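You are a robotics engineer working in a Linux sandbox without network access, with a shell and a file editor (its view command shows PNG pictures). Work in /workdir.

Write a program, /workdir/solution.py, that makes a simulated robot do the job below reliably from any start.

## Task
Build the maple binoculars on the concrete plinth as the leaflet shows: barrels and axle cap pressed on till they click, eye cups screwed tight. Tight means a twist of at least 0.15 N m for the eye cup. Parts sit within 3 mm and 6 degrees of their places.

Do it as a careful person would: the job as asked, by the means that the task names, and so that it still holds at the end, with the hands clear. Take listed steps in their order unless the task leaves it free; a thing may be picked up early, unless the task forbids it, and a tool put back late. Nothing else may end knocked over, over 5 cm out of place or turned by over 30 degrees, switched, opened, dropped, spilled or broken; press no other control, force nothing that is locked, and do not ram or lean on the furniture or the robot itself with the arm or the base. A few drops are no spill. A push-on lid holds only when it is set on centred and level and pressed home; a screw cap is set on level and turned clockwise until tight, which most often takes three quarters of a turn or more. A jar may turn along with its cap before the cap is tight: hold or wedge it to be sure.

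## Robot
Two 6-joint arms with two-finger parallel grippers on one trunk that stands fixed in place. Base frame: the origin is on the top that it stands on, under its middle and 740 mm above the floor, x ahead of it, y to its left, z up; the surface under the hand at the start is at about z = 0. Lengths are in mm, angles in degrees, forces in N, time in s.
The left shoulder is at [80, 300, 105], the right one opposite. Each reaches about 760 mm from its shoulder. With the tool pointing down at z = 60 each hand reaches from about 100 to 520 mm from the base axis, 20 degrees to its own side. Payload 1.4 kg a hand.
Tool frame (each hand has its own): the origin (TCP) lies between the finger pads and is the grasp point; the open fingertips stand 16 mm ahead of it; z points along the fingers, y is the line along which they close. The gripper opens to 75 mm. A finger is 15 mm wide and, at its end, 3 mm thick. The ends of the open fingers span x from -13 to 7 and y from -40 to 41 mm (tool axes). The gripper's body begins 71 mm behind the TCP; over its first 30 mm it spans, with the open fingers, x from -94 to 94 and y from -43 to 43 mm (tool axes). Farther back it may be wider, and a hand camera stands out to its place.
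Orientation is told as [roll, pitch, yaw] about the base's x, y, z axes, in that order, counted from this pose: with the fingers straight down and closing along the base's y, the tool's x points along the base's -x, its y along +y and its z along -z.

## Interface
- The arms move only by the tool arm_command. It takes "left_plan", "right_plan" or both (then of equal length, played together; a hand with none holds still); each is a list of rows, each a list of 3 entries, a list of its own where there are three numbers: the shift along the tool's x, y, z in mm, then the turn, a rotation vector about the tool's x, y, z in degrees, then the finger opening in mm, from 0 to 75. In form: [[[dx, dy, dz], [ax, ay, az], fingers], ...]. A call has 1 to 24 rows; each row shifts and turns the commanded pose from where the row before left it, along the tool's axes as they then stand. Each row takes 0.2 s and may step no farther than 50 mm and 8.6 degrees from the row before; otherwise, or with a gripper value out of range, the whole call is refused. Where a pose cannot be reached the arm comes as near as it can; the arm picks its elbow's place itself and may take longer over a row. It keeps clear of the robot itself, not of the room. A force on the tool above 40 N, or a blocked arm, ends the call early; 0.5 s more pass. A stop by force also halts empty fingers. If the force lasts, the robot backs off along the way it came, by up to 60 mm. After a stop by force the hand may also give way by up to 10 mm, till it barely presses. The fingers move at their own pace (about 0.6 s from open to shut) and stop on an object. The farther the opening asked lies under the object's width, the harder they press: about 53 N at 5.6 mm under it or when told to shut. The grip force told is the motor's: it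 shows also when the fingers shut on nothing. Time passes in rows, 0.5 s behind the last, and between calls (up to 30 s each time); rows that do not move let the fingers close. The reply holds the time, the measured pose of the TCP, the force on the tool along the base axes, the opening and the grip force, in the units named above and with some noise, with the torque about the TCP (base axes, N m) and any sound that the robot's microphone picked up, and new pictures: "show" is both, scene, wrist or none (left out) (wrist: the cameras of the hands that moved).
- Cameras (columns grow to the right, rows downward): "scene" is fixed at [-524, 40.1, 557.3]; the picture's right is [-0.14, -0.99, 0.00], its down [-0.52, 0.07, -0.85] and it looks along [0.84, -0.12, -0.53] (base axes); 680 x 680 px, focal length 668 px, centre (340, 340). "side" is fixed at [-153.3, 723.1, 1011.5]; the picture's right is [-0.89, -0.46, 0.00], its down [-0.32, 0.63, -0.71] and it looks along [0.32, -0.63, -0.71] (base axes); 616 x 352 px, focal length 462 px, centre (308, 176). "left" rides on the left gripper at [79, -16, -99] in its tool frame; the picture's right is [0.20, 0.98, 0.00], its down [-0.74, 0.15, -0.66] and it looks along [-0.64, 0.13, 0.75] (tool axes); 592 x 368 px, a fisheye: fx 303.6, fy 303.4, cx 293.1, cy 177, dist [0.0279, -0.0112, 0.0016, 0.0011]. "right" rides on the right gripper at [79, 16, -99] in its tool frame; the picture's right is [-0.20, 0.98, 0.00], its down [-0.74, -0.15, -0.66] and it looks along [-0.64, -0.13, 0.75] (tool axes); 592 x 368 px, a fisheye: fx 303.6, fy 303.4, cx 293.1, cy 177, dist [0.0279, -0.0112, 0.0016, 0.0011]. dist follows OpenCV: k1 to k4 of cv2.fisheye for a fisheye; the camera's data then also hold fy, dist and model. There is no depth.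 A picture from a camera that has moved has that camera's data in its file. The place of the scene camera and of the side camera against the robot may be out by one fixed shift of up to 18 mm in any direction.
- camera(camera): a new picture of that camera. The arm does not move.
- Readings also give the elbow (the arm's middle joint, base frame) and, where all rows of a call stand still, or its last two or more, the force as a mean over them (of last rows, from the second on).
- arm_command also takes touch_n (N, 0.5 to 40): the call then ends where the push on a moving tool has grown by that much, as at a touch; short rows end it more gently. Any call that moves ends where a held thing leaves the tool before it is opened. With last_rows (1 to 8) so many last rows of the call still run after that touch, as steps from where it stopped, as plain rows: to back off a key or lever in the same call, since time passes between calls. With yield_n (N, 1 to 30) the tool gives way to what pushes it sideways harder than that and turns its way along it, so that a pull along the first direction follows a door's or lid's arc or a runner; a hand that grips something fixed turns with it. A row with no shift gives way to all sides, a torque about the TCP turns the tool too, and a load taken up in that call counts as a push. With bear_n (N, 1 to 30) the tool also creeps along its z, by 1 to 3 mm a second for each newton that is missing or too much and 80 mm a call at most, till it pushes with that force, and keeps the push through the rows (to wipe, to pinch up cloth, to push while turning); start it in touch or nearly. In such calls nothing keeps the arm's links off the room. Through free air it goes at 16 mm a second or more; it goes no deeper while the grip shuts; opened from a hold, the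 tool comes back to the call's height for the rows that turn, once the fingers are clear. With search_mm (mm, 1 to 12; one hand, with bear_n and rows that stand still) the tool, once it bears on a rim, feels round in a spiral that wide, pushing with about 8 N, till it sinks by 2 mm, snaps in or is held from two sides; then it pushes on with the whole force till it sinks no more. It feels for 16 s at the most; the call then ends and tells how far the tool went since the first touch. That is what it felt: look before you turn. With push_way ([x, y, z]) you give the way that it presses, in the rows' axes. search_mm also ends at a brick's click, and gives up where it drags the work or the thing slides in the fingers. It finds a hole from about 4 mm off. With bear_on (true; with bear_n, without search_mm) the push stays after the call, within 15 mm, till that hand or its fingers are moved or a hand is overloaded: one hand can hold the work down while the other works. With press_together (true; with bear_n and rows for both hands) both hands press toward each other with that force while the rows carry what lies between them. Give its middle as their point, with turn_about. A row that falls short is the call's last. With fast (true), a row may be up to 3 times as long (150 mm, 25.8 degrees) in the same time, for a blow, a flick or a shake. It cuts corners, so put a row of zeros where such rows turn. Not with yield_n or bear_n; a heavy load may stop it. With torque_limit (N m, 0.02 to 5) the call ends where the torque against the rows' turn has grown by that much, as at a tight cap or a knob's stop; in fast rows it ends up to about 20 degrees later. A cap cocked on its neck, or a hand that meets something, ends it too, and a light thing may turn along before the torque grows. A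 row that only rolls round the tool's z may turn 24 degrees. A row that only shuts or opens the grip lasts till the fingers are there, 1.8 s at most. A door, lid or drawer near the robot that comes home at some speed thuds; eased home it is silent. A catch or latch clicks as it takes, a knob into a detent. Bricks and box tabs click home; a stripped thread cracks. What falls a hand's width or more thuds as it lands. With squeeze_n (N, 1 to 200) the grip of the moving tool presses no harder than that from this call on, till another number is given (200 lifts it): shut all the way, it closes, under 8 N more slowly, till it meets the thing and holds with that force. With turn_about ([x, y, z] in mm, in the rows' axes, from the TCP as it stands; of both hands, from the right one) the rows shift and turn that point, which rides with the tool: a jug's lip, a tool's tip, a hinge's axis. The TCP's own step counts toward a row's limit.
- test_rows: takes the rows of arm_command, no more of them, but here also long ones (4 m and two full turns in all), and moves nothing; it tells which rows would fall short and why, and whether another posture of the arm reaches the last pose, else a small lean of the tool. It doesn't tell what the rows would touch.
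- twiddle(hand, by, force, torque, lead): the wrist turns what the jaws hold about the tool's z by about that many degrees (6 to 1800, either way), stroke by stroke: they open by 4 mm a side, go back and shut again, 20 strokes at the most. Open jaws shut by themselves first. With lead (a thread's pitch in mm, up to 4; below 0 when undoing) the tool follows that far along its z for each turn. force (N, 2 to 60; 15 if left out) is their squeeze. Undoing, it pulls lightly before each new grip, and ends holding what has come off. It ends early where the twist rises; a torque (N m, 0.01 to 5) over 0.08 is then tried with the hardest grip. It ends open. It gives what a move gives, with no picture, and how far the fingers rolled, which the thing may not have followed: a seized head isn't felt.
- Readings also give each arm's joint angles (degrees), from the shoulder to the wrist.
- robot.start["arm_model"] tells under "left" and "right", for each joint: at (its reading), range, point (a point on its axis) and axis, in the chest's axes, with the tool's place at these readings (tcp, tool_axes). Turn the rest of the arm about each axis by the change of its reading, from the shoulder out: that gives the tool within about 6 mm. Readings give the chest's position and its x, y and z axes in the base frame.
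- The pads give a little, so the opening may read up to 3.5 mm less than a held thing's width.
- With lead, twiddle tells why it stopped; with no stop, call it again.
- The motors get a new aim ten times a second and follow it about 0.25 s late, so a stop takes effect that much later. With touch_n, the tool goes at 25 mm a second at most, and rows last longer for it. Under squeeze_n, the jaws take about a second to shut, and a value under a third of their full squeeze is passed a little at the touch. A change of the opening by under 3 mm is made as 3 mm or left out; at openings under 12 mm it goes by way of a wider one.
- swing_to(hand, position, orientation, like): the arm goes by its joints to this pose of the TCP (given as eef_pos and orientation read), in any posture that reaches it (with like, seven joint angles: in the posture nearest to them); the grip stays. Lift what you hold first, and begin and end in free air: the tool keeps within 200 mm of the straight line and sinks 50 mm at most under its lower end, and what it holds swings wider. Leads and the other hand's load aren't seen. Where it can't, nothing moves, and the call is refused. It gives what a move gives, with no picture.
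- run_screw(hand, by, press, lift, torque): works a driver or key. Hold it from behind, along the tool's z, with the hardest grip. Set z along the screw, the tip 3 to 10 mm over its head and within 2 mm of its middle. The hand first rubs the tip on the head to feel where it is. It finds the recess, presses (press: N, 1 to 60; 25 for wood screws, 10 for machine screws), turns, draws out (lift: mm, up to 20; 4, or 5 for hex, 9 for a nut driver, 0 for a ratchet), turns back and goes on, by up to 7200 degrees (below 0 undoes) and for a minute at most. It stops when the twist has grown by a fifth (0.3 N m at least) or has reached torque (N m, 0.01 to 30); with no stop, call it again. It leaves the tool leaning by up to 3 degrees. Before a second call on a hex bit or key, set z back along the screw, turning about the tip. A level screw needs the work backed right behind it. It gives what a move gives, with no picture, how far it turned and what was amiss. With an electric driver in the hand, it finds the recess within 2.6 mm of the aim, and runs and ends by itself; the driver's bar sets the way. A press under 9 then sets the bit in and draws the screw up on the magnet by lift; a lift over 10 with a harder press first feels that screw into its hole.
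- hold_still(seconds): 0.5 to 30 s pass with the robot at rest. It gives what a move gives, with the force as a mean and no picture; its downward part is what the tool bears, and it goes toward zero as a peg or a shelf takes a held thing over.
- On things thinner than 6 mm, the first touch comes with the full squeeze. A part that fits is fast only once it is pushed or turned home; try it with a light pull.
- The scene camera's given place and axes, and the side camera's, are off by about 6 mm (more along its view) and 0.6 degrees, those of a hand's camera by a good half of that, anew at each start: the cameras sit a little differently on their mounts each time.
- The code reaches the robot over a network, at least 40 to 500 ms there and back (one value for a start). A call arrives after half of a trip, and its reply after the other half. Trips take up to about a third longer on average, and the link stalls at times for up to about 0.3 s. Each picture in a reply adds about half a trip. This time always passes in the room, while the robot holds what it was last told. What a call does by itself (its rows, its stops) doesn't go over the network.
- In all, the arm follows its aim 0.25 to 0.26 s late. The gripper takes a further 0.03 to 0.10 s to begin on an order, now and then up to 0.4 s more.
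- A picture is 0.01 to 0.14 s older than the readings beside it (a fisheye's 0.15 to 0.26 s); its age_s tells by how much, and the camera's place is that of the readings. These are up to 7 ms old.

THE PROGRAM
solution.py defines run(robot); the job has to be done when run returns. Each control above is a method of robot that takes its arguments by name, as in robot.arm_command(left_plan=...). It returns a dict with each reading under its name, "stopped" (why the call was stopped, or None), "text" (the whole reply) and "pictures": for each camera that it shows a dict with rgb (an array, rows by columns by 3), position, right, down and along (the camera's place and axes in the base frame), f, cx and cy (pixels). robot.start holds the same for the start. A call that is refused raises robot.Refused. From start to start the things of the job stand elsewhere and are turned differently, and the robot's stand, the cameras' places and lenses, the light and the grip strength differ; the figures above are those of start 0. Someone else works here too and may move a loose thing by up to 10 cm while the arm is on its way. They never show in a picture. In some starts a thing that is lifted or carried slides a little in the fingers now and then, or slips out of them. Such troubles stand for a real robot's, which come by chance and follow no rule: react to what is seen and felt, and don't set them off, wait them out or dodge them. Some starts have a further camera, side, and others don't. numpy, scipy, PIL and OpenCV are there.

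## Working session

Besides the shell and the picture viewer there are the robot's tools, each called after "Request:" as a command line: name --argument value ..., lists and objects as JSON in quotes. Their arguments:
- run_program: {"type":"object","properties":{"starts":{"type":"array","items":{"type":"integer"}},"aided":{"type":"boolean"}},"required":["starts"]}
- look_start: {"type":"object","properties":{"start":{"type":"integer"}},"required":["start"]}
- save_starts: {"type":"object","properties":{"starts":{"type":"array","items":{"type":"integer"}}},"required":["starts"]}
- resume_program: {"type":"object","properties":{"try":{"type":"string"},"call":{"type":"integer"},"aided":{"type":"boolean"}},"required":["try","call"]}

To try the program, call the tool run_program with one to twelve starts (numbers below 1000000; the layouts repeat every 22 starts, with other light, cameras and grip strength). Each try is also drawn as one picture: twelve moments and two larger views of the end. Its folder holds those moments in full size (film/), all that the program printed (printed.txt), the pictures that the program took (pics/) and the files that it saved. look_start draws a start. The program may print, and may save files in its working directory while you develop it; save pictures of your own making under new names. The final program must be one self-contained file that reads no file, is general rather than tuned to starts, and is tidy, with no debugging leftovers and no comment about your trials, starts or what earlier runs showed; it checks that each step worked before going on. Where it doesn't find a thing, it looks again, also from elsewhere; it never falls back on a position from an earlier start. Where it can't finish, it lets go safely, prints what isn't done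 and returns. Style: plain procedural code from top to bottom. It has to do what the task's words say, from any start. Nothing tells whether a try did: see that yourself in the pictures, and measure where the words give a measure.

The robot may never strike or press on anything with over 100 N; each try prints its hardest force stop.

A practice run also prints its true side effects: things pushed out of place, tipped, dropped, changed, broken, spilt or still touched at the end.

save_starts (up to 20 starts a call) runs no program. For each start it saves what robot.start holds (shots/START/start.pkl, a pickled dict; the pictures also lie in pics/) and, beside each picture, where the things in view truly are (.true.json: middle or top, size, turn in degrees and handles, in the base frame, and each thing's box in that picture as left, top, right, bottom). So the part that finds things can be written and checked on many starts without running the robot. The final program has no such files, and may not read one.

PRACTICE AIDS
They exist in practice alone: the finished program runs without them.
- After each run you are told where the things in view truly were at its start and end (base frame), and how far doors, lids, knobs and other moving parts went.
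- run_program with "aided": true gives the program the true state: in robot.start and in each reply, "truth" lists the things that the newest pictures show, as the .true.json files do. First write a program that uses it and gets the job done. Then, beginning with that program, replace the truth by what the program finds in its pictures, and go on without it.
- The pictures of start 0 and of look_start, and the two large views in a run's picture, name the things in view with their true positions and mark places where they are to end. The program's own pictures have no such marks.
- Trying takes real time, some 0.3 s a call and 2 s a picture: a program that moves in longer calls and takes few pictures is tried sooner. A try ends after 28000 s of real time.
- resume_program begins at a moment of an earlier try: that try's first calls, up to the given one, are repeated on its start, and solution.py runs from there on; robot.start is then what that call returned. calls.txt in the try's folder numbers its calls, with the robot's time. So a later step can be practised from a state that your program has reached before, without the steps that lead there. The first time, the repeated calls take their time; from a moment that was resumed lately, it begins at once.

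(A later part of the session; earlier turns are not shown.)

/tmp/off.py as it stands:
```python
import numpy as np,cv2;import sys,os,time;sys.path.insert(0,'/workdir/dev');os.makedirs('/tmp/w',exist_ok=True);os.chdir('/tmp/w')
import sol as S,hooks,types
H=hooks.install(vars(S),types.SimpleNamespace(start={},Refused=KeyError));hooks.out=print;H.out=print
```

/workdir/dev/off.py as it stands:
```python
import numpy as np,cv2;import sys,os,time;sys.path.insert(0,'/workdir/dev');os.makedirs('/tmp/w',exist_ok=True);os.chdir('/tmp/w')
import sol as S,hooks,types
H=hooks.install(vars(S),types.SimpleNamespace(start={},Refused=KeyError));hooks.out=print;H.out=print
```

```bash
cd /workdir; cat src/8_build.py
```

```text
# ---------------------------------------------------------------- the leaflet

def leaflet_steps(plinth):
    """The steps in their order. Sides count from the plinth's label: -1 is left, 1 is right.

    A part goes over or into its guides (a step, and x and z of the guide's top) till it lies on its bed.
    """
    steps = []

    def step(name, guides, bed, level, side=0):
        steps.append(Record(name=name, guides=guides, bed=bed, level=level, side=side, part=None, done=False,
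                            number=len(steps)))
        return steps[-1]

    base, sides = Record(part=plinth), (-1, 1)
    hoods = {side: step("lens hood", [(base, side * BARREL_X, 32)], base, 22) for side in sides}
    for side in sides:
        step("lens", [(hoods[side], 0, 33)], hoods[side], 25.7)
    pegs = {side: (step("barrel", [(hoods[side], 0, 33)], hoods[side], 25.7), 0, 75) for side in sides}
    bridge = step("bridge", [pegs[-1], pegs[1]], pegs[-1][0], 52)
    pins = {side: (step("prism housing", [pegs[side]], bridge, 10, side), 20, 78) for side in sides}
    yoke = step("yoke", [pins[-1], pins[1]], pins[-1][0], 32)
    focus = step("focus ring", [(bridge, 0, 74)], yoke, 11)
    dioptre = step("dioptre ring", [pins[1]], yoke, 11)
    step("axle cap", [(bridge, 0, 74)], focus, 13)
    left = step("long eyepiece", [pins[-1]], yoke, 11)
    right = step("short eyepiece", [pins[1]], dioptre, 12)
    step("eye cup", [pins[-1]], left, 26)
    step("eye cup", [pins[1]], right, 14)
    return steps


def standing(step):
    return step.part.pose if step.part else seat(step)[0]


def seat(step):
    """Where a step's part belongs, as the parts under it now stand, and how far above that it meets its guides."""
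    tops = np.array([apply(standing(guide), np.array([x, 0, z])) for guide, x, z in step.guides])
    bed = standing(step.bed)
    facing = heading(tops[1] - tops[0]) if len(tops) > 1 else heading(bed[:, 0]) + 180 * (step.side > 0)
    level = (bed @ [*apply(inv(bed), tops.mean(0))[:2], step.level, 1])[2]
    return shift(*tops.mean(0)[:2], level) @ turn(2, facing), tops[:, 2].max() - level


def spins(form, spacing=360):
    """The turns about its own axis that leave a part looking alike."""
    return turn(2, np.arange(0, 360, form.period or spacing))


DROP = {"lens": 3}  # let go this far above the seat, as the fingers cannot follow
THREAD = {"eye cup": 3.7}  # rests this far above the seat till it is screwed down
PRESSED = ("barrel", "axle cap")
HOVER = 4.5
SWAY = [0.3, 0.3, 0.02, 0.05, 0.05, 0.1]  # how a guide may move from one picture to the next
PLAY = 0.65  # between a part and its guide


def grip_for(step, part, pose):
    """The best way to take a part from this pose straight to its seat, once the steps before are done; or None."""
    if lies(pose):
        return None
    before = [other for other in job.steps[:step.number] if not other.part]
    gone = [other for other in job.parts if not other.built and other.name in {s.name for s in before} - {step.name}]
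    job.planned = [fixture(SHAPES[other.name], seat(other)[0]) for other in before]
    place, depth = seat(step)
    goals = shift(z=DROP.get(part.name, 0)) @ place @ spins(part.form, 20)
    grip = best_grip(part, holds(part, pose, gone), goals, depth + 3, gone)
    job.planned = []
    return grip


# ---------------------------------------------------------------- moving a part to where it can be taken

DRAG_LENGTH = 65


def spots(part, arms):
    """Free places on the table for a part, the handiest for these arms first."""
    room = free_room(part) - part.form.size * 0.75
    radii = [norm(CELLS - arm.base[:3, 3], axis=1) for arm in job.arms.values()]
    mover = np.min([norm(CELLS - arm.base[:3, 3], axis=1) for arm in arms], 0)
    plinth = named("plinth")[0]
    builder = radii[np.argmin([norm(plinth.pose[:3, 3] - arm.base[:3, 3]) for arm in job.arms.values()])]
    cost = 150 / np.clip(room, 1, 60) + ((mover - 340) / 150) ** 2 + ((builder - 320) / 150) ** 2
    cost += 3 * np.exp(-distance_to(plinth.form.layers, apply(inv(plinth.pose), CELLS)) / 60)
    cost[(room < 15) | (CELLS[:, 0] < 20)] = np.inf
    while np.isfinite(cost.min()):
        spot = CELLS[cost.argmin()]
        cost[norm(CELLS - spot, axis=1) < 35] = np.inf
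        yield spot


def set_downs(part, spot, leaning):
    """The poses in which a part may be let go to stand on a spot. One that was lying may be left leaning."""
    if leaning:
        return np.array([touch_down(part, shift(*spot) @ turn(2, yaw) @ turn(1, lean))
                         for yaw in ALL_ROUND[::2] for lean in (0, 14, 28)])
    return shift(*spot) @ turn(2, job.random.uniform(0, 360, 1) if part.form.period else ALL_ROUND)


def best_move(step, part):
    """The grip that moves a part, standing it up if it lies, to where it is easily taken to its seat; or None."""
    def standing_on(spot):
        grip = best_grip(part, ways, set_downs(part, spot, lies(part.pose)), 10)
        return grip, grip and grip_for(step, part, grip.goal if part.form.period else shift(*spot))

    def lying_on(spot):
        grip = best_grip(part, ways, lying_pose(part.form, *spot[:2], job.random.uniform(0, 360))[None], 10)
        return grip, grip and best_grip(part, holds(part, grip.goal), set_downs(part, spot, True), 10)

    ways, options = holds(part, part.pose), []
    if not ways:
        return None
    for attempt in (standing_on, lying_on) if lies(part.pose) else (standing_on,):
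        for spot in itertools.islice(spots(part, [way.arm for way in ways]), 24):
            grip, onward = attempt(spot)
            if onward:
                grip.cost, grip.onward_cost = grip.cost + onward.cost, onward.cost
                options.append(grip)
            if len(options) == 4:
                break
        if options:
            break
    return cheapest(options)


def best_drag(part):
    """The easiest way to lay the shut fingers on a part, as far out as they get, and draw it towards an arm's base."""
    body = apply(part.pose, np.vstack(part.form.body))
    top = np.r_[body[:, :2].mean(0), body[:, 2].max()]
    room, options = free_room(part), []
    for arm, aside in itertools.product(job.arms.values(), (0, -25, 25, -50, 50)):
        yaw = heading(top - arm.base[:3, 3])
        outward, way = turn(2, yaw)[:3, 0], turn(2, yaw + 180 + aside)[:3, 0]
        if room[norm(CELLS[:, :2] - (top + DRAG_LENGTH * way)[:2], axis=1).argmin()] < part.form.size * 0.75 + 8:
            continue
        line = top + np.outer(np.arange(50, -50, -3), outward) - UP
        line = line[distance_to(part.form.layers, apply(inv(part.pose), line)) < 2]
        for beyond, point in zip(norm(line - line[0], axis=1), line):
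            tilts, rolls = grid((35, 42, 48), (-110, -90, 90, 110)).T
            tools = shift(*point + 7 * UP) @ pointing(yaw, tilts) @ turn(2, rolls) @ inv(PINCH)
            cost = sum(hand_cost(arm, shift(*along * way) @ tools, 0, ignore=[part]) for along in (0, DRAG_LENGTH))
            options.append(Record(arm=arm, pinch=tools[cost.argmin()] @ PINCH, way=way,
                                  cost=cost.min() + beyond + abs(aside) / 3))
    if not options or not np.isfinite(cheapest(options).cost):
        raise Trouble(f"the {part.name} is out of reach")
    return cheapest(options)


def drag_nearer(part):
    """Draws a part that is too far off to be gripped along the table."""
    drag = best_drag(part)
    arm, above = drag.arm, inv(part.pose) @ shift(z=6) @ drag.pinch
    take_over(arm)
    arm.opening = 40.0
    travel(arm, way_to(arm, part.pose @ above, [part])[0])
    sight(arm, part)
    free_move(arm, way_to(arm, part.pose @ above, [part]))
    sight(arm, part)
    set_fingers(arm, 0)
    settle(arm, PINCH, part.pose @ above, weighing(np.eye(4), [2, 2, 3, 3, 3, 4]))
    touch = shift(z=-6) @ part.pose @ above
    down = straight(arm, touch, 2)
    path = np.vstack([down, down[-1:], down[-1:], glide(arm, down[-1], PINCH, shift(*DRAG_LENGTH * drag.way) @ touch, 4)])
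    forces = np.clip(1.5 * (np.arange(len(path)) - len(down) + 1), 0, 3)
    command(arm, [aim + strain_for(arm, joints, force) for aim, joints, force in zip(leading(arm, path)[0], path, forces)])
    job.last_place = part.pose[:3, 3] + DRAG_LENGTH * drag.way
    job.dropped.add(part.name)
    forget(part)
    leave(arm)


def move_nearer(step, part):
    """Brings a part that cannot be taken straight to its seat to a better place."""
    grip = best_move(step, part)
    if grip:
        pick(grip)
        put_down(grip.arm)
    else:
        drag_nearer(part)


def set_aside(arm):
    """Puts the held part back on the table: standing on a handy spot, else where it was taken, else lying."""
    part = held_by(arm)
    way = Record(arm=arm, tools=inv(in_hand(part))[None], cost=np.zeros(1), width=part.width)
    places = list(itertools.islice(spots(part, [arm]), 24))
    choices = [shift(*spot) @ turn(2, ALL_ROUND) for spot in places]
    if norm(touch_down(part, part.taken_from) - part.taken_from) < 5:
        choices.append(part.taken_from[None])
    for spot in places if part.form.lying else []:
        choices.append(np.vstack([lying_pose(part.form, *spot[:2], yaw) @ spins(part.form, 30) for yaw in ALL_ROUND[::2]]))
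    for poses in choices:
        grip = best_grip(part, [way], poses, 10)
        if grip:
            part.planned = grip.goal @ grip.tool
            return put_down(arm)
    raise Trouble(f"there is no place to put the {part.name} down")


# ---------------------------------------------------------------- putting a part on

def best_spin(arm, step):
    """How to turn the held part about its axis so that the hand has the most room at the seat."""
    part = held_by(arm)
    (place, depth), options = seat(step), spins(part.form, 10)
    tools = shift(z=DROP.get(part.name, 0)) @ place @ options @ inv(in_hand(part))
    cost = hand_cost(arm, tools, part.width + 10, depth + 3)
    planned = np.array([norm(rotvec(tool @ inv(part.planned))) for tool in tools])
    return options[np.argmin(np.minimum(cost, 50) + planned / 30)]


def off_seat(part, step):
    """How a part stands against its seat: x, y and z in the seat's axes, and its turn about the vertical."""
    pose = inv(seat(step)[0]) @ world_pose(part)
    return np.r_[pose[:3, 3], wrap(heading(pose[:, 0]), part.form.period) if part.form.period else 0]


def by_seat(step, spin, offset):
    """The pose that stands against the seat by such an offset."""
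    return seat(step)[0] @ shift(*offset[:3]) @ turn(2, offset[3]) @ spin


def level_out(arm, goal):
    """Takes the held part to a pose, minding its slant more than its place."""
    part = held_by(arm)
    free_move(arm, straight(arm, goal))
    settle(arm, in_hand(part), goal, weighing(np.eye(4), [1.5, 1.5, 2, 0.7, 0.7, 1 if part.form.period else 6]))


def bring_over(arm, step):
    """Carries the held part to just above its guides. Gives its turn about its axis."""
    part, spin = held_by(arm), best_spin(arm, step)

    def over(height):
        return by_seat(step, spin, [0, 0, seat(step)[1] + height, 0])

    travel(arm, way_to(arm, over(HOVER))[0])
    check_hold(arm)
    free_move(arm, way_to(arm, over(HOVER)))
    check_hold(arm)
    level_out(arm, over(HOVER))
    return spin


def shoulder_sweep(arm, point):
    """How the shoulder shifts and turns the hand at this point for each mm that it raises it."""
    sweep = jacobian(chain(true_base(arm), posture(arm)), point)[:, 1]
    return sweep / sweep[2]


def dip(arm, distance):
    """Lowers the held part by the shoulder alone, which stirs no other joint."""
    start = posture(arm)
    rate = jacobian(chain(true_base(arm), start), world_pose(held_by(arm))[:3, 3])[2, 1]
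    drive(arm, np.linspace(start, start - np.eye(6)[1] * distance / rate, 4)[1:])


def line_up(arm, step, spin, offset):
    """Holds the part so that a dip takes it through this offset. Gives the offset that it will truly pass."""
    part, allowed = held_by(arm), slant(world_pose(held_by(arm))) + 2.5
    tolerances = [0.25, 0.25, 1.5, 3, 3, {0: 8, 180: 0.3, 360: 0.8}[part.form.period]]
    for attempt in range(9):
        for guide, _, _ in step.guides:
            add_doubt(guide.part, SWAY)
        check_hold(arm)
        entry = by_seat(step, spin, offset)
        sweep = shoulder_sweep(arm, entry[:3, 3])
        weights = weighing(np.eye(4), tolerances) @ (np.eye(6) - np.outer(sweep * [1, 1, 0, 1, 1, 1], np.eye(6)[2]))
        goal = nudge(entry, sweep * HOVER)
        if norm(weights @ gap(world_pose(part), goal)) < 1.2 + 0.1 * attempt:
            break
        if slant(world_pose(part)) > allowed:
            level_out(arm, shift(z=3) @ goal)
            allowed = slant(world_pose(part)) + 2.5
        else:
            settle(arm, in_hand(part), goal, weights * 0.8, 2)
    now = off_seat(part, step)
    return now - (now[2] - offset[2]) * np.r_[sweep[:3] @ seat(step)[0][:3, :3], 0]


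def engage(arm, step, spin):
    """Tries the held part on its guides till it goes in. Gives the offset at which it did.

    A picture leaves the part's place in doubt, most of all along the line of sight. That doubt is kept as a cloud
    of possible errors, which each blocked try thins out by where and how high it was blocked.
    """
    part = held_by(arm)
    place, depth = seat(step)
    sight_line = unit(place[:3, 3] + depth * UP - (tool_pose(arm) @ mount(arm))[:3, 3]) @ place[:3, :3]
    errors = job.random.normal(size=(2000, 4)) * [0.35, 0.35, 0.3, 0.3]
    errors += np.outer(job.random.normal(size=2000), np.r_[sight_line, 0])
    errors[::4] *= 2.5
    belief = np.ones(len(errors))
    span = part.form.layers[0].x1 * (len(step.guides) > 1)
    entered = -2 if step.name in THREAD else -3

    def fits(offsets):
        miss = offsets[..., None, :] + errors
        return 1 / (1 + (np.hypot(miss[..., 0], np.abs(miss[..., 1]) + span * DEG * np.abs(miss[..., 3])) / PLAY) ** 6)

    for _ in range(7):
        options = -errors[job.random.choice(len(errors), 150, p=belief / belief.sum())] * [1, 1, 1, span > 0]
        wanted = options[np.argmax(fits(options) @ belief)] + [0, 0, depth, 0]
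        offset = line_up(arm, step, spin, wanted)
        if norm((offset - wanted)[:2]) > 1.5:
            continue
        for _ in range(3):
            before = off_seat(part, step)[2] - depth
            dip(arm, max(before, 0) + 5)
            height = off_seat(part, step)[2] - depth
            if height < entered or before - height < 1 or height > 0:
                break
        if press_home(arm) if step.name in PRESSED else height < entered:
            return offset
        belief *= (1.02 - fits(offset)) * (0.03 + np.exp(-0.5 * ((height + errors[:, 2]) / 0.8) ** 2))
        dip(arm, min(off_seat(part, step)[2] - depth, 0) - HOVER - 1.5)
    raise Trouble(f"the {part.name} does not go on")


def slide_home(arm, step, spin, offset):
    """Lowers the part down its guides, and jiggles it where it catches."""
    part, goal = held_by(arm), DROP.get(step.name, 0)
    for attempt in range(10):
        jiggle = job.random.normal(size=4) * [1, 1, 0, 2] * (attempt > 1)
        depth = max(goal - 2, off_seat(part, step)[2] - (40 if attempt == 0 else 8))
        drive(arm, straight(arm, by_seat(step, spin, np.r_[offset[:2], depth, offset[3]] + jiggle), 3))
        if off_seat(part, step)[2] < goal + 1.2:
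            return
    raise Trouble(f"the {part.name} sticks on its way down")


def strain_for(arm, joints, force):
    """How far the commands have to lead the joints for the hand to bear down with this force."""
    poses = chain(true_base(arm), joints)
    return -force * jacobian(poses, (poses[6] @ lead_point(arm))[:3, 3])[2] / DEG / 1000 / STIFFNESS


def press_home(arm):
    """Presses the held part straight down, harder and harder, unless it slides off. Tells whether it has clicked."""
    joints, start, job.heard = posture(arm), world_pose(held_by(arm)), ""
    rest = rest_aim(arm, joints) + friction(arm, joints) * (JOINTS == 1)
    for low, high in ((0, 10), (10, 17), (17, 23), (23, 29), (29, 35)):
        command(arm, [rest + strain_for(arm, joints, force) for force in np.linspace(low, high, 5)[1:]])
        if job.heard or arm.aim is None or norm(gap(start, world_pose(held_by(arm)))[:2]) > 4:
            break
    relax(arm)
    return "snap" in job.heard or "click" in job.heard


SETTLING = [0.7, 0.7, 1, 0.7, 0.7, 1.5]  # how a part may come to rest on its guides


def resting(step):
    return shift(z=THREAD.get(step.name, 0)) @ seat(step)[0]


def find_on_guides(arm, step, part):
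    """Looks at what height a part has come to rest on its guides. Gives the share of its edges that are seen."""
    part.built = True
    view = look(arm)
    part.built = False
    if part.number in view.seen and view.seen[part.number].share > 0.7:
        return view.seen[part.number].share

    def fit_at(height):
        part.pose = shift(z=height) @ resting(step)
        reset_doubt(part, np.multiply(SETTLING, 1.5))
        return try_part(view, part) or Record(share=0)

    fit = fit_at(max(np.arange(0, seat(step)[1] + 3, 3), key=lambda height: fit_at(height).share - 0.2 * (height > 0)))
    if fit.share > 0.5:
        use_fit(view, part, fit)
    return fit.share


def count_as_built(step, part):
    if off_seat(part, step)[2] > THREAD.get(step.name, 0) + 2.5 or slant(part.pose) > 5:
        raise Trouble(f"the {part.name} has stuck above its seat")
    part.built, step.part = True, part


def put_on(arm, step):
    part = held_by(arm)
    spin = bring_over(arm, step)
    offset = engage(arm, step, spin)
    if step.name not in PRESSED and step.name not in THREAD:
        slide_home(arm, step, spin, offset)
    let_go(arm, resting(step), SETTLING)
    leave(arm)
    find_on_guides(arm, step, part)
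    count_as_built(step, part)


# ---------------------------------------------------------------- screwing

STROKE_STEP = 5  # degrees for a row
TIGHT = 0.5  # N m as read, of which up to 0.2 is the joints' friction


def turning_poses(part, yaws, tilt):
    """Tool poses round an upright part's axis."""
    return shift(*part.pose[:3, 3]) @ site_tools(SITES[part.name][0], np.asarray(yaws), tilt)


def best_stroke(part):
    """The arm, tilt and yaws, in clockwise order, of the longest easy turn about a part's axis."""
    yaws, options = np.arange(540, -180, -STROKE_STEP), []
    for arm, tilt in itertools.product(job.arms.values(), range(10, 40, 5)):
        cost = hand_cost(arm, turning_poses(part, yaws[:len(yaws) // 2], tilt), SITES[part.name][0].width + 12, ignore=[part])
        for count in (7, 11, 15, 19):
            worst = np.lib.stride_tricks.sliding_window_view(np.tile(cost, 2), count).max(1)
            first = worst.argmin()
            options.append(Record(arm=arm, tilt=tilt, yaws=yaws[first:first + count],
                                  cost=worst[first] + 100 / count + tilt / 5 + (arm is not job.working)))
    if not np.isfinite(cheapest(options).cost):
        raise Trouble(f"there is no room to turn the {part.name}")
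    return cheapest(options)


def turn_through(arm, path):
    """Turns the gripped part, bearing down lightly, and row by row once it resists. Tells whether it is tight."""
    aims = [aim + strain_for(arm, joints, 4) for aim, joints in zip(leading(arm, path)[0], path)]
    command(arm, aims, torque_limit=0.15)
    twists = [0, 0]
    for aim in aims[norm(path - posture(arm), axis=1).argmin() + 1:] if arm.aim is None else []:
        twists.append(command(arm, [aim, aim])[arm.name + "_wrist_torque"][2])
        if arm.aim is None:
            set_fingers(arm, 45)
            raise Trouble(f"the {arm.name} arm was stopped as it turned")
        if twists[-1] > TIGHT or min(twists[-3:]) > 0.7 * TIGHT:
            return True
    return False


def untwist(arm, part):
    """Turns a tight part back a little. That takes no torque: what it sits on returns to the middle of its play."""
    axis = shift(*part.pose[:3, 3])
    drive(arm, straight(arm, axis @ turn(2, 5) @ inv(axis) @ tool_pose(arm) @ PINCH))


def screw_tight(step):
    """Turns a step's part clockwise, stroke by stroke, till it is tight on its seat."""
    part = step.part
    stroke = best_stroke(part)
    arm, width = stroke.arm, SITES[part.name][0].width

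    def postures():
        return solve(true_base(arm), turning_poses(part, stroke.yaws, stroke.tilt))

    def start():
        return turning_poses(part, stroke.yaws[0], stroke.tilt) @ PINCH

    take_over(arm)
    arm.opening = width + 12
    travel(arm, way_to(arm, start(), [part])[0])
    look(arm)
    free_move(arm, way_to(arm, start(), [part]))
    look(arm)
    free_move(arm, straight(arm, start()))
    for _ in range(60):
        add_doubt(part, [0.3, 0.3, 0.4, 0.1, 0.1, 0])
        look(arm)
        settle(arm, PINCH, start(), weighing(turn(2, stroke.yaws[0]), [1, 0.7, 1.2, 1.5, 1.5, 4]))
        set_fingers(arm, 0)
        gripped = width - 6 < arm.width < width + 2
        tight = gripped and turn_through(arm, postures()[1:])
        if tight:
            untwist(arm, part)
        set_fingers(arm, width + 12)
        if not gripped:
            raise Trouble(f"the grip on the {part.name} has failed")
        if tight:
            break
        free_move(arm, postures()[norm(postures() - posture(arm), axis=1).argmin()::-1])
    leave(arm)
    look(arm)
    if not tight or off_seat(part, step)[2] > 2:
        raise Trouble(f"the {part.name} is not tight on its seat")
```

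```bash
cd /workdir; cat src/9_run.py; cat dev/hooks.py
```

```text
# ---------------------------------------------------------------- the job

MOST_PARTS = 20


def begin(robot):
    start = robot.start
    vars(job).clear()
    vars(job).update(robot=robot, arms={}, parts=[], leaflet=[], planned=[], dropped=set(), table_colour={}, working=None,
                     walls=np.array([[1.0, 0, -2000]]), surveyed=False, steps=[], failed_grips=[],
                     last_grip=np.eye(4), last_place=None,
                     heard="", mishaps=(Trouble, robot.Refused, ValueError, IndexError, TypeError),
                     doubt=np.zeros((2 * ERRORS + 6 * MOST_PARTS,) * 2), random=np.random.default_rng(0))
    job.fixtures = [fixture(POST, shift()), fixture(POLE, shift(z=55) @ turn(1, -19))]
    for i, (name, y) in enumerate((("right", -300), ("left", 300))):
        model = start["arm_model"][name]
        left, _, right = np.linalg.svd(np.array(model["tool_axes"]).T)
        tool = shift(*model["tcp"]) @ shift(z=105.1)
        tool[:3, :3] = left @ right
        camera = inv(tool) @ picture_pose(start["pictures"][name])
        arm = Record(name=name, base=shift(60, y), mount=camera, balls=hand_balls(camera[:3, 3]),
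                     slot=slice(ERRORS * i, ERRORS * (i + 1)), error=ERROR_MEAN.copy(), lead=LEAD_MEAN.copy(),
                     lead_doubt=np.diag(LEAD_SPREAD.ravel() ** 2), kick=np.array([KICK, KICK]),
                     aim=None, rows=0, read=np.zeros(6), told=np.zeros(6), opening=75.0)
        set_doubt(arm.slot, ERROR_SPREAD)
        job.arms[name] = arm
        job.fixtures.append(fixture(ARM_BASE, arm.base))
    take_readings(start)
    for arm in job.arms.values():
        arm.view = new_view(start["pictures"][arm.name], arm.name)


def loose(step):
    return [part for part in named(step.name) if not part.built]


def over_seat(step, point):
    return point is not None and norm(point[:2] - seat(step)[0][:2, 3]) < 20


def awkward():
    """The first step whose part cannot be taken straight to its seat, with that part; or None."""
    taken = []
    for step in job.steps:
        parts = [part for part in loose(step) if all(part is not other for other in taken)]
        grip = cheapest(grip_for(step, part, part.pose) for part in parts)
        if not grip:
            return step, parts[0]
        taken.append(grip.part)


def prepare():
    """Stands a barrel up or moves an awkward part, before the work is tall. Tells whether all is ready."""
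    found = awkward()
    if found:
        move_nearer(*found)
    return not found


def carry_out(step):
    """Does the next thing towards a step. Tells whether the step is done."""
    if not step.part:
        parts = [part for part in loose(step) if over_seat(step, part.pose[:3, 3])] or loose(step)
        grip = cheapest(grip_for(step, part, part.pose) for part in parts)
        if not grip:
            move_nearer(step, parts[0])
            return False
        move = grip.cost > 10 and best_move(step, grip.part)
        if move and move.onward_cost < grip.cost - 3:
            pick(move)
            put_down(move.arm)
            return False
        pick(grip)
        put_on(grip.arm, step)
    if step.name in THREAD:
        screw_tight(step)
    step.done = True
    return True


def free_hand():
    """Takes the working hand clear and puts down what it holds."""
    arm = job.working
    if arm:
        leave(arm)
        if held_by(arm):
            check_hold(arm)
            set_aside(arm)


def find_lost():
    """Looks for a part that has got away: on its guides if it was lost over them, and on the table."""
    step = next(step for step in job.steps if not step.part)
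    if step.name in lacking() and over_seat(step, job.last_place):
        part = add_part(step.name, resting(step))
        reset_doubt(part, SETTLING)
        if find_on_guides(job.working, step, part) < 0.65:
            forget(part)
        elif step.name not in PRESSED:
            count_as_built(step, part)
    search([], job.last_place)
    if lacking():
        raise Trouble("not found: " + ", ".join(lacking()))


def persist(action, *arguments):
    """Repeats an action till it is done, and sets things straight after each trouble."""
    troubles, upset = 0, False
    for _ in range(30):
        try:
            if upset:
                free_hand()
            upset = False
            if lacking():
                find_lost()
            if action(*arguments):
                return
        except job.mishaps as trouble:
            print(f"Trying again: {trouble}.")
            job.failed_grips.append(job.last_grip)
            troubles, upset = troubles + 1, True
            if troubles == 7:
                break
    raise Trouble("too many tries have failed")


def finish():
    """Puts down what is held, takes the hands clear, and tells how far the job has got."""
    for _ in range(3):
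        try:
            free_hand()
            for arm in job.arms.values():
                park(arm)
            break
        except job.mishaps as trouble:
            print(f"The hands are not clear yet: {trouble}.")
    undone = [step.name for step in job.steps if not step.done] if job.steps else ["all steps"]
    print("Not done: " + ", ".join(undone) + "." if undone else "The binoculars are built.")


def run(robot):
    begin(robot)
    try:
        survey()
        job.steps = leaflet_steps(named("plinth")[0])
        persist(prepare)
        for step in job.steps:
            persist(carry_out, step)
    except job.mishaps as trouble:
        print(f"Stopping: {trouble}.")
    finish()
"""Development hooks: wraps functions of the solution's namespace for logging. Not part of the final program."""
import sys,pickle,time,json,os,traceback;sys.path.insert(0,'/workdir/dev')
from dv import *
import types,builtins
class Budget(Exception): pass
class NS:
    def __init__(s,g): s.__dict__=g
def out(*a): print(*a,file=open('log.txt','a'))
class Proxy:
    def __init__(s,robot): s._r=robot;s.start=robot.start;s.n=0;s.pics=0;s.clock=robot.start.get('clock',0);s.last=robot.start;s.rgb=None;s.notes=[];s.truth=None
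    def __getattr__(s,name):
        f=getattr(s._r,name)
        if name=='Refused': return f
        def call(**kw):
            s.n+=1
            try: r=f(**kw)
            except Exception as e: out('   #%d %s REFUSED %s'%(s.n,name,e));s.notes.append('#%d refused %s'%(s.n,str(e)[:80]));raise
            pickle.dump((s.n,name,kw,{k:v for k,v in r.items() if k!='pictures'}),open('log.pkl','ab'))
            if 'clock' in r: s.clock=r['clock'];s.last=r
            if name=='camera': s.pics+=1;s.pic=list(r['pictures'].values())[0];s.rgb=s.pic['rgb'];s.truth=r.get('truth')
            ex=[l for l in r['text'].split('\n') if l and not l.startswith(('left_','right_','clock','chest','right joints','left joints','picture','Picture','truth','stops so far'))]
            if name not in('camera',) and (ex or r['stopped']):
                t='#%d %s %s'%(s.n,r['stopped'] or '',' | '.join(ex)[:300]);out('   !!',t)
                if ('leant' in t or r['stopped']) and 'torque grew' not in t: s.notes.append(t[:70])
            return r
        return call
SKIP=('robot','mishaps')
def install(g,robot,save=True,trace=()):
    S=NS(g);P=Proxy(robot);t0=time.time();H=types.SimpleNamespace(S=S,P=P,tag='',looks=0,verbose=True,out=out,depth=0)
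    def say(*a): out('[%d]'%P.n+' '*H.depth,*a)
    H.say=say
    def snap(name):
        d={k:v for k,v in vars(S.job).items() if k not in SKIP}
        forms={id(v):k for k,v in list(S.SHAPES.items())+[(k,v) for k,v in g.items() if isinstance(v,types.SimpleNamespace) and hasattr(v,'layers')]}
        class Pk(pickle.Pickler):
            def persistent_id(s,o): return forms.get(id(o))
        os.makedirs('st',exist_ok=True);Pk(open(f'st/{P.n:04d}_{name}.pkl','wb')).dump((P.n,d))
    H.snap=snap
    def load(path):
        class Un(pickle.Unpickler):
            def persistent_load(s,k): return S.SHAPES.get(k) or g[k]
        n,d=Un(open(glob.glob('/workdir/runs/'+path+'*')[0],'rb')).load();vars(S.job).clear();vars(S.job).update(d);S.job.robot=P;P.n=n;S.job.mishaps=(S.Trouble,P.Refused,ValueError,IndexError,TypeError)
        for t in S.job.fixtures+S.job.leaflet: t.built=True
        for k,v in dict(failed_grips=[],last_place=None,planned=[],heard='').items(): vars(S.job).setdefault(k,v)
        for a in S.job.arms.values():
            vars(a).setdefault('rows',99);vars(a.view).setdefault('doubted',{})
            if hasattr(a,'lead') and len(a.lead)==4: a.aim=None;del a.lead
            if not hasattr(a,'lead'): a.lead=S.LEAD_MEAN.copy();a.lead_doubt=np.diag(S.LEAD_SPREAD.ravel()**2);a.sent=None if a.aim is None else S.chain(a.base,a.aim)[6];a.kick=np.array([S.KICK,S.KICK])
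    H.load=load
    def resume():
        def miss(p):
            run,name=p.split('/st/');r=[x[3] for x in log(run) if x[0]<=int(name[:4]) and 'right_joint angles' in x[3]][-1]
            return sum(np.abs(np.subtract(r[k],robot.start[k])).sum() for k in('right_joint angles','left_joint angles'))
        p=min(open('/workdir/dev/resume.txt').read().split(),key=miss);out('resumed',p,miss(p));load(p);S.take_readings(robot.start)
    H.resume=resume
    look=g['look']
    def look2(arm,*a,**k):
        H.looks+=1
        if P.n>H.max_calls: raise Budget('dev calls')
        if save:
            pre=dict(arm=arm.name,strain=arm.strain,width=arm.width,errors={n:a_.error.copy() for n,a_ in S.job.arms.items()},doubt=S.job.doubt.astype(np.float32),call=P.n+1,
                     parts=[{**vars(p),'form':None,'holder':p.holder and p.holder.name} for p in S.job.parts],mounts={n:a_.mount for n,a_ in S.job.arms.items()})
        h=S.held_by(arm);hp=h and h.pose
        v=look(arm,*a,**k)
        if save:
            os.makedirs('ov',exist_ok=True);pre['pic']={k:x for k,x in P.pic.items() if k!='rgb'};pre['png']=cv2.imencode('.png',P.rgb)[1];pre['truth']=P.truth
            pickle.dump(pre,open('ov/%04d.pkl'%P.n,'wb'))
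            im=overlay(S,v,P.rgb,1.5);cv2.putText(im,'%d %s %s'%(P.n,arm.name,H.tag),(3,14),0,.5,(0,255,255));cv2.imwrite('ov/%04d.jpg'%P.n,im,[1,90])
        t=''
        if h:
            M=np.kron(np.eye(2),S.mount(arm)[:3,:3]);t='HELD lost'
            if h.number in v.seen: t='HELD %d%% step %s'%(100*v.seen[h.number].share,M@v.seen[h.number].step)+(' SLID' if S.norm(S.gap(hp,h.pose))>1e-9 else '')
        if H.verbose: say('look',arm.name[0],len(S.job.parts),t,' '.join('%s%d:%.0f'%(q.name.split()[-1][:3],q.number,100*v.seen[q.number].share) for q in S.job.parts if q.number in v.seen and (q.built or q.number==0 or S.norm(v.seen[q.number].pose[:3,3])<200)))
        return v
    g['look']=look2
    def parts():
        for q in sorted(S.job.parts,key=lambda q:q.name): w=S.world_pose(q);out('   ',q.number,q.name,w[:3,3],'slant %.1f'%S.slant(w),'yaw %.0f'%S.heading(w[:,2 if S.slant(w)>45 else 0]),'built'*q.built)
    H.parts=parts
    def wrap(name,before=None,after=None,snapshot=False):
        if name not in g: return
        f=g[name]
        def w(*a,**k):
            if snapshot: snap(name)
            if before: say(name,before(*a,**k))
            H.depth+=1
            try: r=f(*a,**k)
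            finally: H.depth-=1
            if after: say(name,'->',after(r,*a,**k))
            return r
        g[name]=w
    H.wrap=wrap
    def rel(arm):
        p=S.held_by(arm);st=getattr(H,'step',None)
        if not p or not st: return ''
        pl,d=S.seat(st);e=S.gap(pl,S.world_pose(p));w=S.world_pose(p);A=cam_axes(arm,pl)
        return 'al/ac %s over-top %.1f over-seat %.1f tilt %s yaw %.1f F %s w %.1f'%(A@e[:2],e[2]-d,e[2],A@w[:2,2]/S.DEG,S.off_seat(p,st)[3],P.last[arm.name+'_force'],arm.width)
    def cam_axes(arm,pl):
        u=S.unit((pl-S.tool_pose(arm)@S.mount(arm))[:2,3]);return np.array([u,[-u[1],u[0]]])
    H.rel=rel
    def st(arm,step,*a,**k): H.step=step;H.tag=step.name;return step.name
    def pk(grip):
        arm,part=grip.arm,grip.part;H.tag='pick '+part.name;H.step=None;T=part.pose@grip.tool
        return '%s %s%d at %s slant %.0f w %.0f cost %.1f tilt %.0f q %s -> %s slant %.0f q %s'%(arm.name,part.name,part.number,part.pose[:2,3].round(),S.slant(part.pose),grip.width,grip.cost,-np.arcsin(T[2,0])/S.DEG,S.solve(S.true_base(arm),T).round(),grip.goal[:3,3].round(),S.slant(grip.goal),S.solve(S.true_base(arm),grip.goal@grip.tool).round())
    wrap('pick',pk,lambda r,grip:'width %.1f in hand off plan %s'%(grip.arm.width,S.gap(S.inv(grip.tool),S.in_hand(grip.part))),True)
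    wrap('move_nearer',lambda step,part:part.name,lambda r,step,part:'%s slant %.1f'%(part.pose[:3,3],S.slant(part.pose)),True)
    wrap('carry_out',lambda step:'=== %d %s cpu %.0f real %.0f'%(step.number,step.name,time.process_time(),time.time()-t0),lambda r,step:'PLACED %s %s slant %.1f'%(step.name,S.off_seat(step.part,step),S.slant(step.part.pose)) if r else '',True)
    wrap('drag_nearer',lambda part:'%s %s'%(part.name,part.pose[:2,3]),lambda r,part:'F %s'%P.last[S.job.working.name+'_force'],True)
    wrap('best_drag',None,lambda r,part:'%s cost %.0f pinch %s way %s'%(r.arm.name,r.cost,r.pinch[:3,3],r.way));wrap('level_out',None,lambda r,arm,goal:rel(arm))
    wrap('best_move',None,lambda r,step,part:r and 'cost %.1f onward %.1f'%(r.cost,r.onward_cost))
    f_anchor=g['anchor']
    def anchor(arm):
        q=arm.told.copy();st=arm.strain.copy();f_anchor(arm)
        if S.norm(arm.told-q)>.35: say('anchor moved',arm.told-q,'strain',st,'->',arm.strain)
    g['anchor']=anchor
    wrap('label_sign',None,lambda r,v:'%.1f'%r)
    wrap('screw_tight',lambda p:'',None,True);wrap('best_stroke',None,lambda r,p:'%s tilt %d yaws %s cost %.1f'%(r.arm.name,r.tilt,r.yaws[[0,-1]],r.cost))
    wrap('turn_through',None,lambda r,arm,p:'%s Tz %s w %.1f grip %s z %.2f'%(r,[x for n,x in H.tz if n>=P.n-H.since(arm)],arm.width,P.last[arm.name+'_grip_force'],[S.off_seat(s.part,s)[2] for s in S.job.steps if s.part][-1]))
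    H.tz=[];f_cmd=g['command'];H.t0=0
    def command(arm,aims,*a,**k):
        if 'torque_limit' in k: H.tz=[]
        r=f_cmd(arm,aims,*a,**k);H.tz.append((P.n,r[arm.name+'_wrist_torque'][2]));return r
    g['command']=command;H.since=lambda arm:999
    wrap('find_on_guides',None,lambda r,arm,step,part:'%.2f %s'%(r,S.off_seat(part,step)));wrap('finish',lambda:'')
    wrap('search',lambda *a,**k:str(S.lacking()));wrap('set_aside',lambda a:'',None,True);wrap('survey',None,lambda r:(H.parts(),'')[1])
    H.budget=10;H.max_calls=2000
    def print2(*a):
        say('PRINT',*a);builtins.print(P.n,*a)
        if isinstance(sys.exc_info()[1],(ValueError,IndexError,TypeError)): out(traceback.format_exc())
        if 'Trying again' in str(a[0]):
            H.budget-=1
            if H.budget==0: raise Budget('dev budget')
    g['print']=print2
    wrap('put_on',st,None,True)
    wrap('engage',st,lambda r,arm,*a,**k:rel(arm),True)
    wrap('line_up',None,lambda r,arm,step,spin,o:'PECK want %s got %s yaw %.2f %.2f'%(*[cam_axes(arm,S.seat(step)[0])@S.seat(step)[0][:2,:2]@x[:2] for x in(o,r)],o[3],r[3]))
    for n in('dip','slide_home','press_home'): wrap(n,None,lambda r,arm,*a,**k:rel(arm)+' %s'%(r or ''))
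    f_settle=g['settle']
    def settle(arm,point,goal,weights,*a,**k):
        n=P.n;m0=S.gap(S.tool_pose(arm)@point,goal);r=f_settle(arm,point,goal,weights,*a,**k)
        say('settle %d steps'%(P.n-n),m0,'->',S.gap(S.tool_pose(arm)@point,goal),'%.1f'%r);return r
    g['settle']=settle
    f_inch=g['inch']
    def inch(arm,change,*a,**k):
        q=arm.read.copy();kk=arm.kick.copy();r=f_inch(arm,change,*a,**k)
        pickle.dump((P.n,H.tag,q,kk,change,arm.read-q,arm.lead.copy()),open('inch.pkl','ab'));return r
    g['inch']=inch
    f_amend=g['amend']
    def amend(arm,now,goal,weights):
        q=arm.read.copy();f_amend(arm,now,goal,weights)
        if H.verbose>1: say('  amend',S.gap(now,goal),'%.1f'%S.norm(weights@S.gap(now,goal)),'dq',arm.read-q)
    g['amend']=amend;H.step=None
    def finish():
        builtins.print('calls',P.n,'looks',H.looks,'real %.0f cpu %.0f'%(time.time()-t0,time.process_time()),P.notes[:4])
    H.finish=finish
    return H
```

```bash
cd /workdir; grep -h -i "slipped" runs/03[0-9]*/log.txt | cut -c1-150 | head -20; grep -l -i "slipped" runs/0[0-9][0-9]*/log.txt; echo; grep -v "stops so far" runs/035_start27/log.txt | grep -v "^    [0-9]" | sed -n '25,140p' | cut -c1-230; cat dev/lay.py
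```

```text
[81] PRINT Trying again: the barrel has slipped out.
[97] PRINT Trying again: the barrel has slipped out.
[143] PRINT Trying again: the eye cup has slipped out.
runs/028_start9/log.txt
runs/035_start27/log.txt
runs/035_start34/log.txt

[55]   look r 18  pli0:91 bar1:81 cup13:65
[56]  pick -> width 54.0 in hand off plan [ 0.1  -0.74 -0.16 -0.15 -0.81  0.31]
[60]  look r 18 HELD 86% step [ 0.06 -0.04  0.25 -0.05 -0.23  0.09] pli0:86 bar1:86
[63]  look r 18 HELD 91% step [ 0.07 -0.03  0.18 -0.02 -0.23  0.03] pli0:87 bar1:91 len3:100
[67]  look r 18  pli0:82
[67] move_nearer -> [251.63 -79.83   0.01] slant 0.0
[67] move_nearer barrel
[67]  best_move -> cost 10.3 onward 2.6
[67]  pick right barrel2 at [ 323. -346.] slant 102 w 56 cost 10.3 tilt -27 q [-32.  29. 101.  70. -26.  23.] -> [ 284. -496.   13.] slant 28 q [-59.   3. 128.  37. -45. -64.]
[71]   look r 18  
[74]   look r 18  rin7:96 bar2:90
[76]   settle 1 steps [-0.97  0.01 -2.77 -0.01  0.03 -0.05] -> [ 0.26 -0.46 -0.76 -0.03 -0.19 -0.08] 1.0
[78]   look r 18  rin7:96 bar2:90
   !! #79 stopped in row 11 (right hand): the held thing left the tool; the commanded pose is now the measured one stopped in row 11 (right hand): the held thing left the tool; the commanded pose is now the measured one
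[79] PRINT Trying again: the right arm was stopped on its way.
[81] PRINT Trying again: the barrel has slipped out.
[82] search ['barrel']
[84]  look r 18  pli0:100
[84] move_nearer barrel
[84]  best_move -> cost 6.7 onward 2.7
[84]  pick right barrel2 at [ 418. -299.] slant 100 w 56 cost 6.7 tilt 50 q [-17.   3. 131.  17. -43. -51.] -> [ 284. -496.    7.] slant 14 q [-68.  15. 125.  47. -36.  80.]
[86]   look r 18  pli0:72
[89]   look r 18  bar2:76 pli0:95
[92]   settle 2 steps [-1.8   2.61 -1.47 -0.12  0.32  0.08] -> [-0.35  0.07  0.1  -0.41  0.04 -0.6 ] 0.5
[94]   look r 18  len9:100 bar2:81 pli0:84
   !! #95 stopped in row 6 (right hand): the held thing left the tool; the commanded pose is now the measured one stopped in row 6 (right hand): the held thing left the tool; the commanded pose is now the measured one
[95] PRINT Trying again: the right arm was stopped on its way.
[97] PRINT Trying again: the barrel has slipped out.
[98] search ['barrel']
[100]  look r 18  pli0:99
[100] move_nearer barrel
[100]  best_move -> cost 22.3 onward 2.7
[100]  pick right barrel2 at [ 393. -250.] slant 101 w 56 cost 22.3 tilt -30 q [-17.  42.  88.  84. -31.  82.] -> [ 284. -488.   13.] slant 28 q [-22.   4. 126.  38.  42.  54.]
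[103]   look r 18  pli0:98
[106]   look r 18  rin15:97 pli0:90 yok6:85 bar2:85
[118]   settle 11 steps [-3.35  1.   -4.6   0.22  0.44  0.09] -> [-5.59  1.69 -3.57  0.43  1.16  0.09] 5.7
[118] PRINT Trying again: the hand does not get round the barrel.
[118] PRINT dev budget
# offline: which parts of each layout have no hold / no direct grip
exec(open('/tmp/off.py').read())
from dv import things
TN={'maple barrel':'barrel','objective lens':'lens','axle bridge':'bridge','eyepiece yoke':'yoke','concrete plinth':'plinth'}
def setup(s):
    H.load('033_start25/st/'+sorted(os.listdir('/workdir/runs/033_start25/st'))[1]);job=S.job;job.planned=[];job.leaflet=[];job.walls=np.array([[1.,0,2000]])
    job.inland=np.where((S.CELLS[:,0]>-50)&(S.CELLS[:,0]<800)&(abs(S.CELLS[:,1])<700),200.,-1);job.last_grip=np.eye(4)
    for a in job.arms.values(): a.error=S.ERROR_MEAN.copy();a.rest=S.outlook(a,0,150,165,5)
    job.parts[:]=[]
    for t in things(s):
        n=TN.get(t['name'],t['name'])
        if n not in S.SHAPES: continue
        f=S.SHAPES[n]
        if n=='barrel': p=S.lying_pose(f,0,0,t['yaw'])
        else: p=S.turn(2,t.get('yaw',0))
        p=S.shift(*(np.array(t['centre'][:2])-S.apply(p,f.middle)[:2]))@p
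        S.add_part(n,p)
    job.steps=S.leaflet_steps(S.named('plinth')[0])
if __name__=='__main__':
  for s in map(int,sys.argv[1:]):
    setup(s);o=[]
    for p in S.job.parts:
        if p.name=='plinth': continue
        w=S.holds(p,p.pose);r=min(S.norm((p.pose-a.base)[:2,3]) for a in S.job.arms.values())
        c=min([x.cost.min() for x in w],default=99)
        if c>12:
            t=''
            if not w:
                t=' (alone %s)'%bool(S.holds(p,p.pose,[q for q in S.job.parts if q.name!='plinth']))
                try: d=S.best_drag(p);T=d.pinch;t+=' drag %s cost %.0f tip %.0f q %s'%(d.arm.name,d.cost,S.norm((T-d.arm.base)[:2,3])-r,S.solve(S.true_base(d.arm),T@S.inv(S.PINCH)).round())
                except S.Trouble as e: t+=' '+str(e)
            o.append('%s r%.0f c%.0f%s'%(p.name,r,c,t))
    print(s,len(S.job.parts),'; '.join(o),flush=True)
```

```bash
cd /workdir; ls runs | grep -E "^03" | tr '\n' ' '; echo; grep -B8 -i "slipped" runs/028_start9/log.txt | cut -c1-220; echo; grep -l "left the tool" runs/*/log.txt; grep -c SLID runs/033*/log.txt; grep -v "stops so far" runs/035_start34/log.txt | grep -B14 -A12 "slipped" | cut -c1-200
```

```text
030_start1 031_start1 032_start1 033_start22 033_start25 033_start29 033_start30 033_start31 033_start32 033_start33 033_start35 033_start36 033_start37 033_start38 033_start39 035_start15 035_start20 035_start22 035_start24 035_start26 035_start27 035_start28 035_start34 036_start27 
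[239]   look r 18  
[241]   look r 18  bar2:86
[247]   settle 5 steps [ 0.05 -0.99 -4.14  0.53  0.11 -0.27] -> [ 0.13 -0.01 -0.38  0.08  0.12  0.07] 0.4
[249]   look r 18  bar2:91
[250]  pick -> width 14.9 in hand off plan [-0.06  1.27  0.07 -0.02 -0.11 -0.02]
[250]  put_on barrel
   !! #251 stopped in row 17 (right hand): the held thing left the tool; the commanded pose is now the measured one stopped in row 17 (right hand): the held thing left the tool; the commanded pose is now the measured one
[251] PRINT Trying again: the right arm was stopped on its way.
[253] PRINT Trying again: the barrel has slipped out.

runs/028_start9/log.txt
runs/031_start1/log.txt
runs/035_start27/log.txt
runs/035_start34/log.txt
runs/033_start22/log.txt:0
runs/033_start25/log.txt:3
runs/033_start29/log.txt:15
runs/033_start30/log.txt:5
runs/033_start31/log.txt:12
runs/033_start32/log.txt:1
runs/033_start33/log.txt:14
runs/033_start35/log.txt:5
runs/033_start36/log.txt:0
runs/033_start37/log.txt:5
runs/033_start38/log.txt:0
runs/033_start39/log.txt:7
[122]  drag_nearer -> F [1.5, 0.0, -0.2]
[122] move_nearer -> [ 742.45 -224.35   -0.04] slant 0.0
[122] search ['eye cup']
[125]  look r 17  
[127]  look r 18  
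[127] move_nearer eye cup
[127]  best_move -> cost 11.3 onward 4.7
[127]  pick right eye cup17 at [ 713. -242.] slant 83 w 26 cost 11.3 tilt 42 q [  5.  58.  53.  24.  -7. -27.] -> [ 388. -520.    3.] slant 14 q [-17.  28. 103.  47.  26. -89.]
[130]   look r 18  
[132]   look r 18  len13:100 cup17:70
[138]   settle 5 steps [ 0.28  1.32 -2.46 -0.38  0.1   0.36] -> [ 0.5   0.22 -0.11 -0.35  0.07 -0.34] 0.6
[140]   look r 18  len13:100 cup17:64
   !! #141 stopped in row 9 (right hand): the held thing left the tool; the commanded pose is now the measured one stopped in row 9 (right hand): the held thing left the tool; the commanded pose is no
[141] PRINT Trying again: the right arm was stopped on its way.
[143] PRINT Trying again: the eye cup has slipped out.
[144] search ['eye cup']
[146]  look r 18  
[146] move_nearer eye cup
[146]  best_move -> None
[146]  drag_nearer eye cup [ 806.15 -258.02]
[146] PRINT Trying again: index 0 is out of bounds for axis 0 with size 0.
Traceback (most recent call last):
  File "solution.py", line 2456, in persist
    if action(*arguments):
       ~~~~~~^^^^^^^^^^^^
  File "solution.py", line 2396, in prepare
    move_nearer(*found)
```

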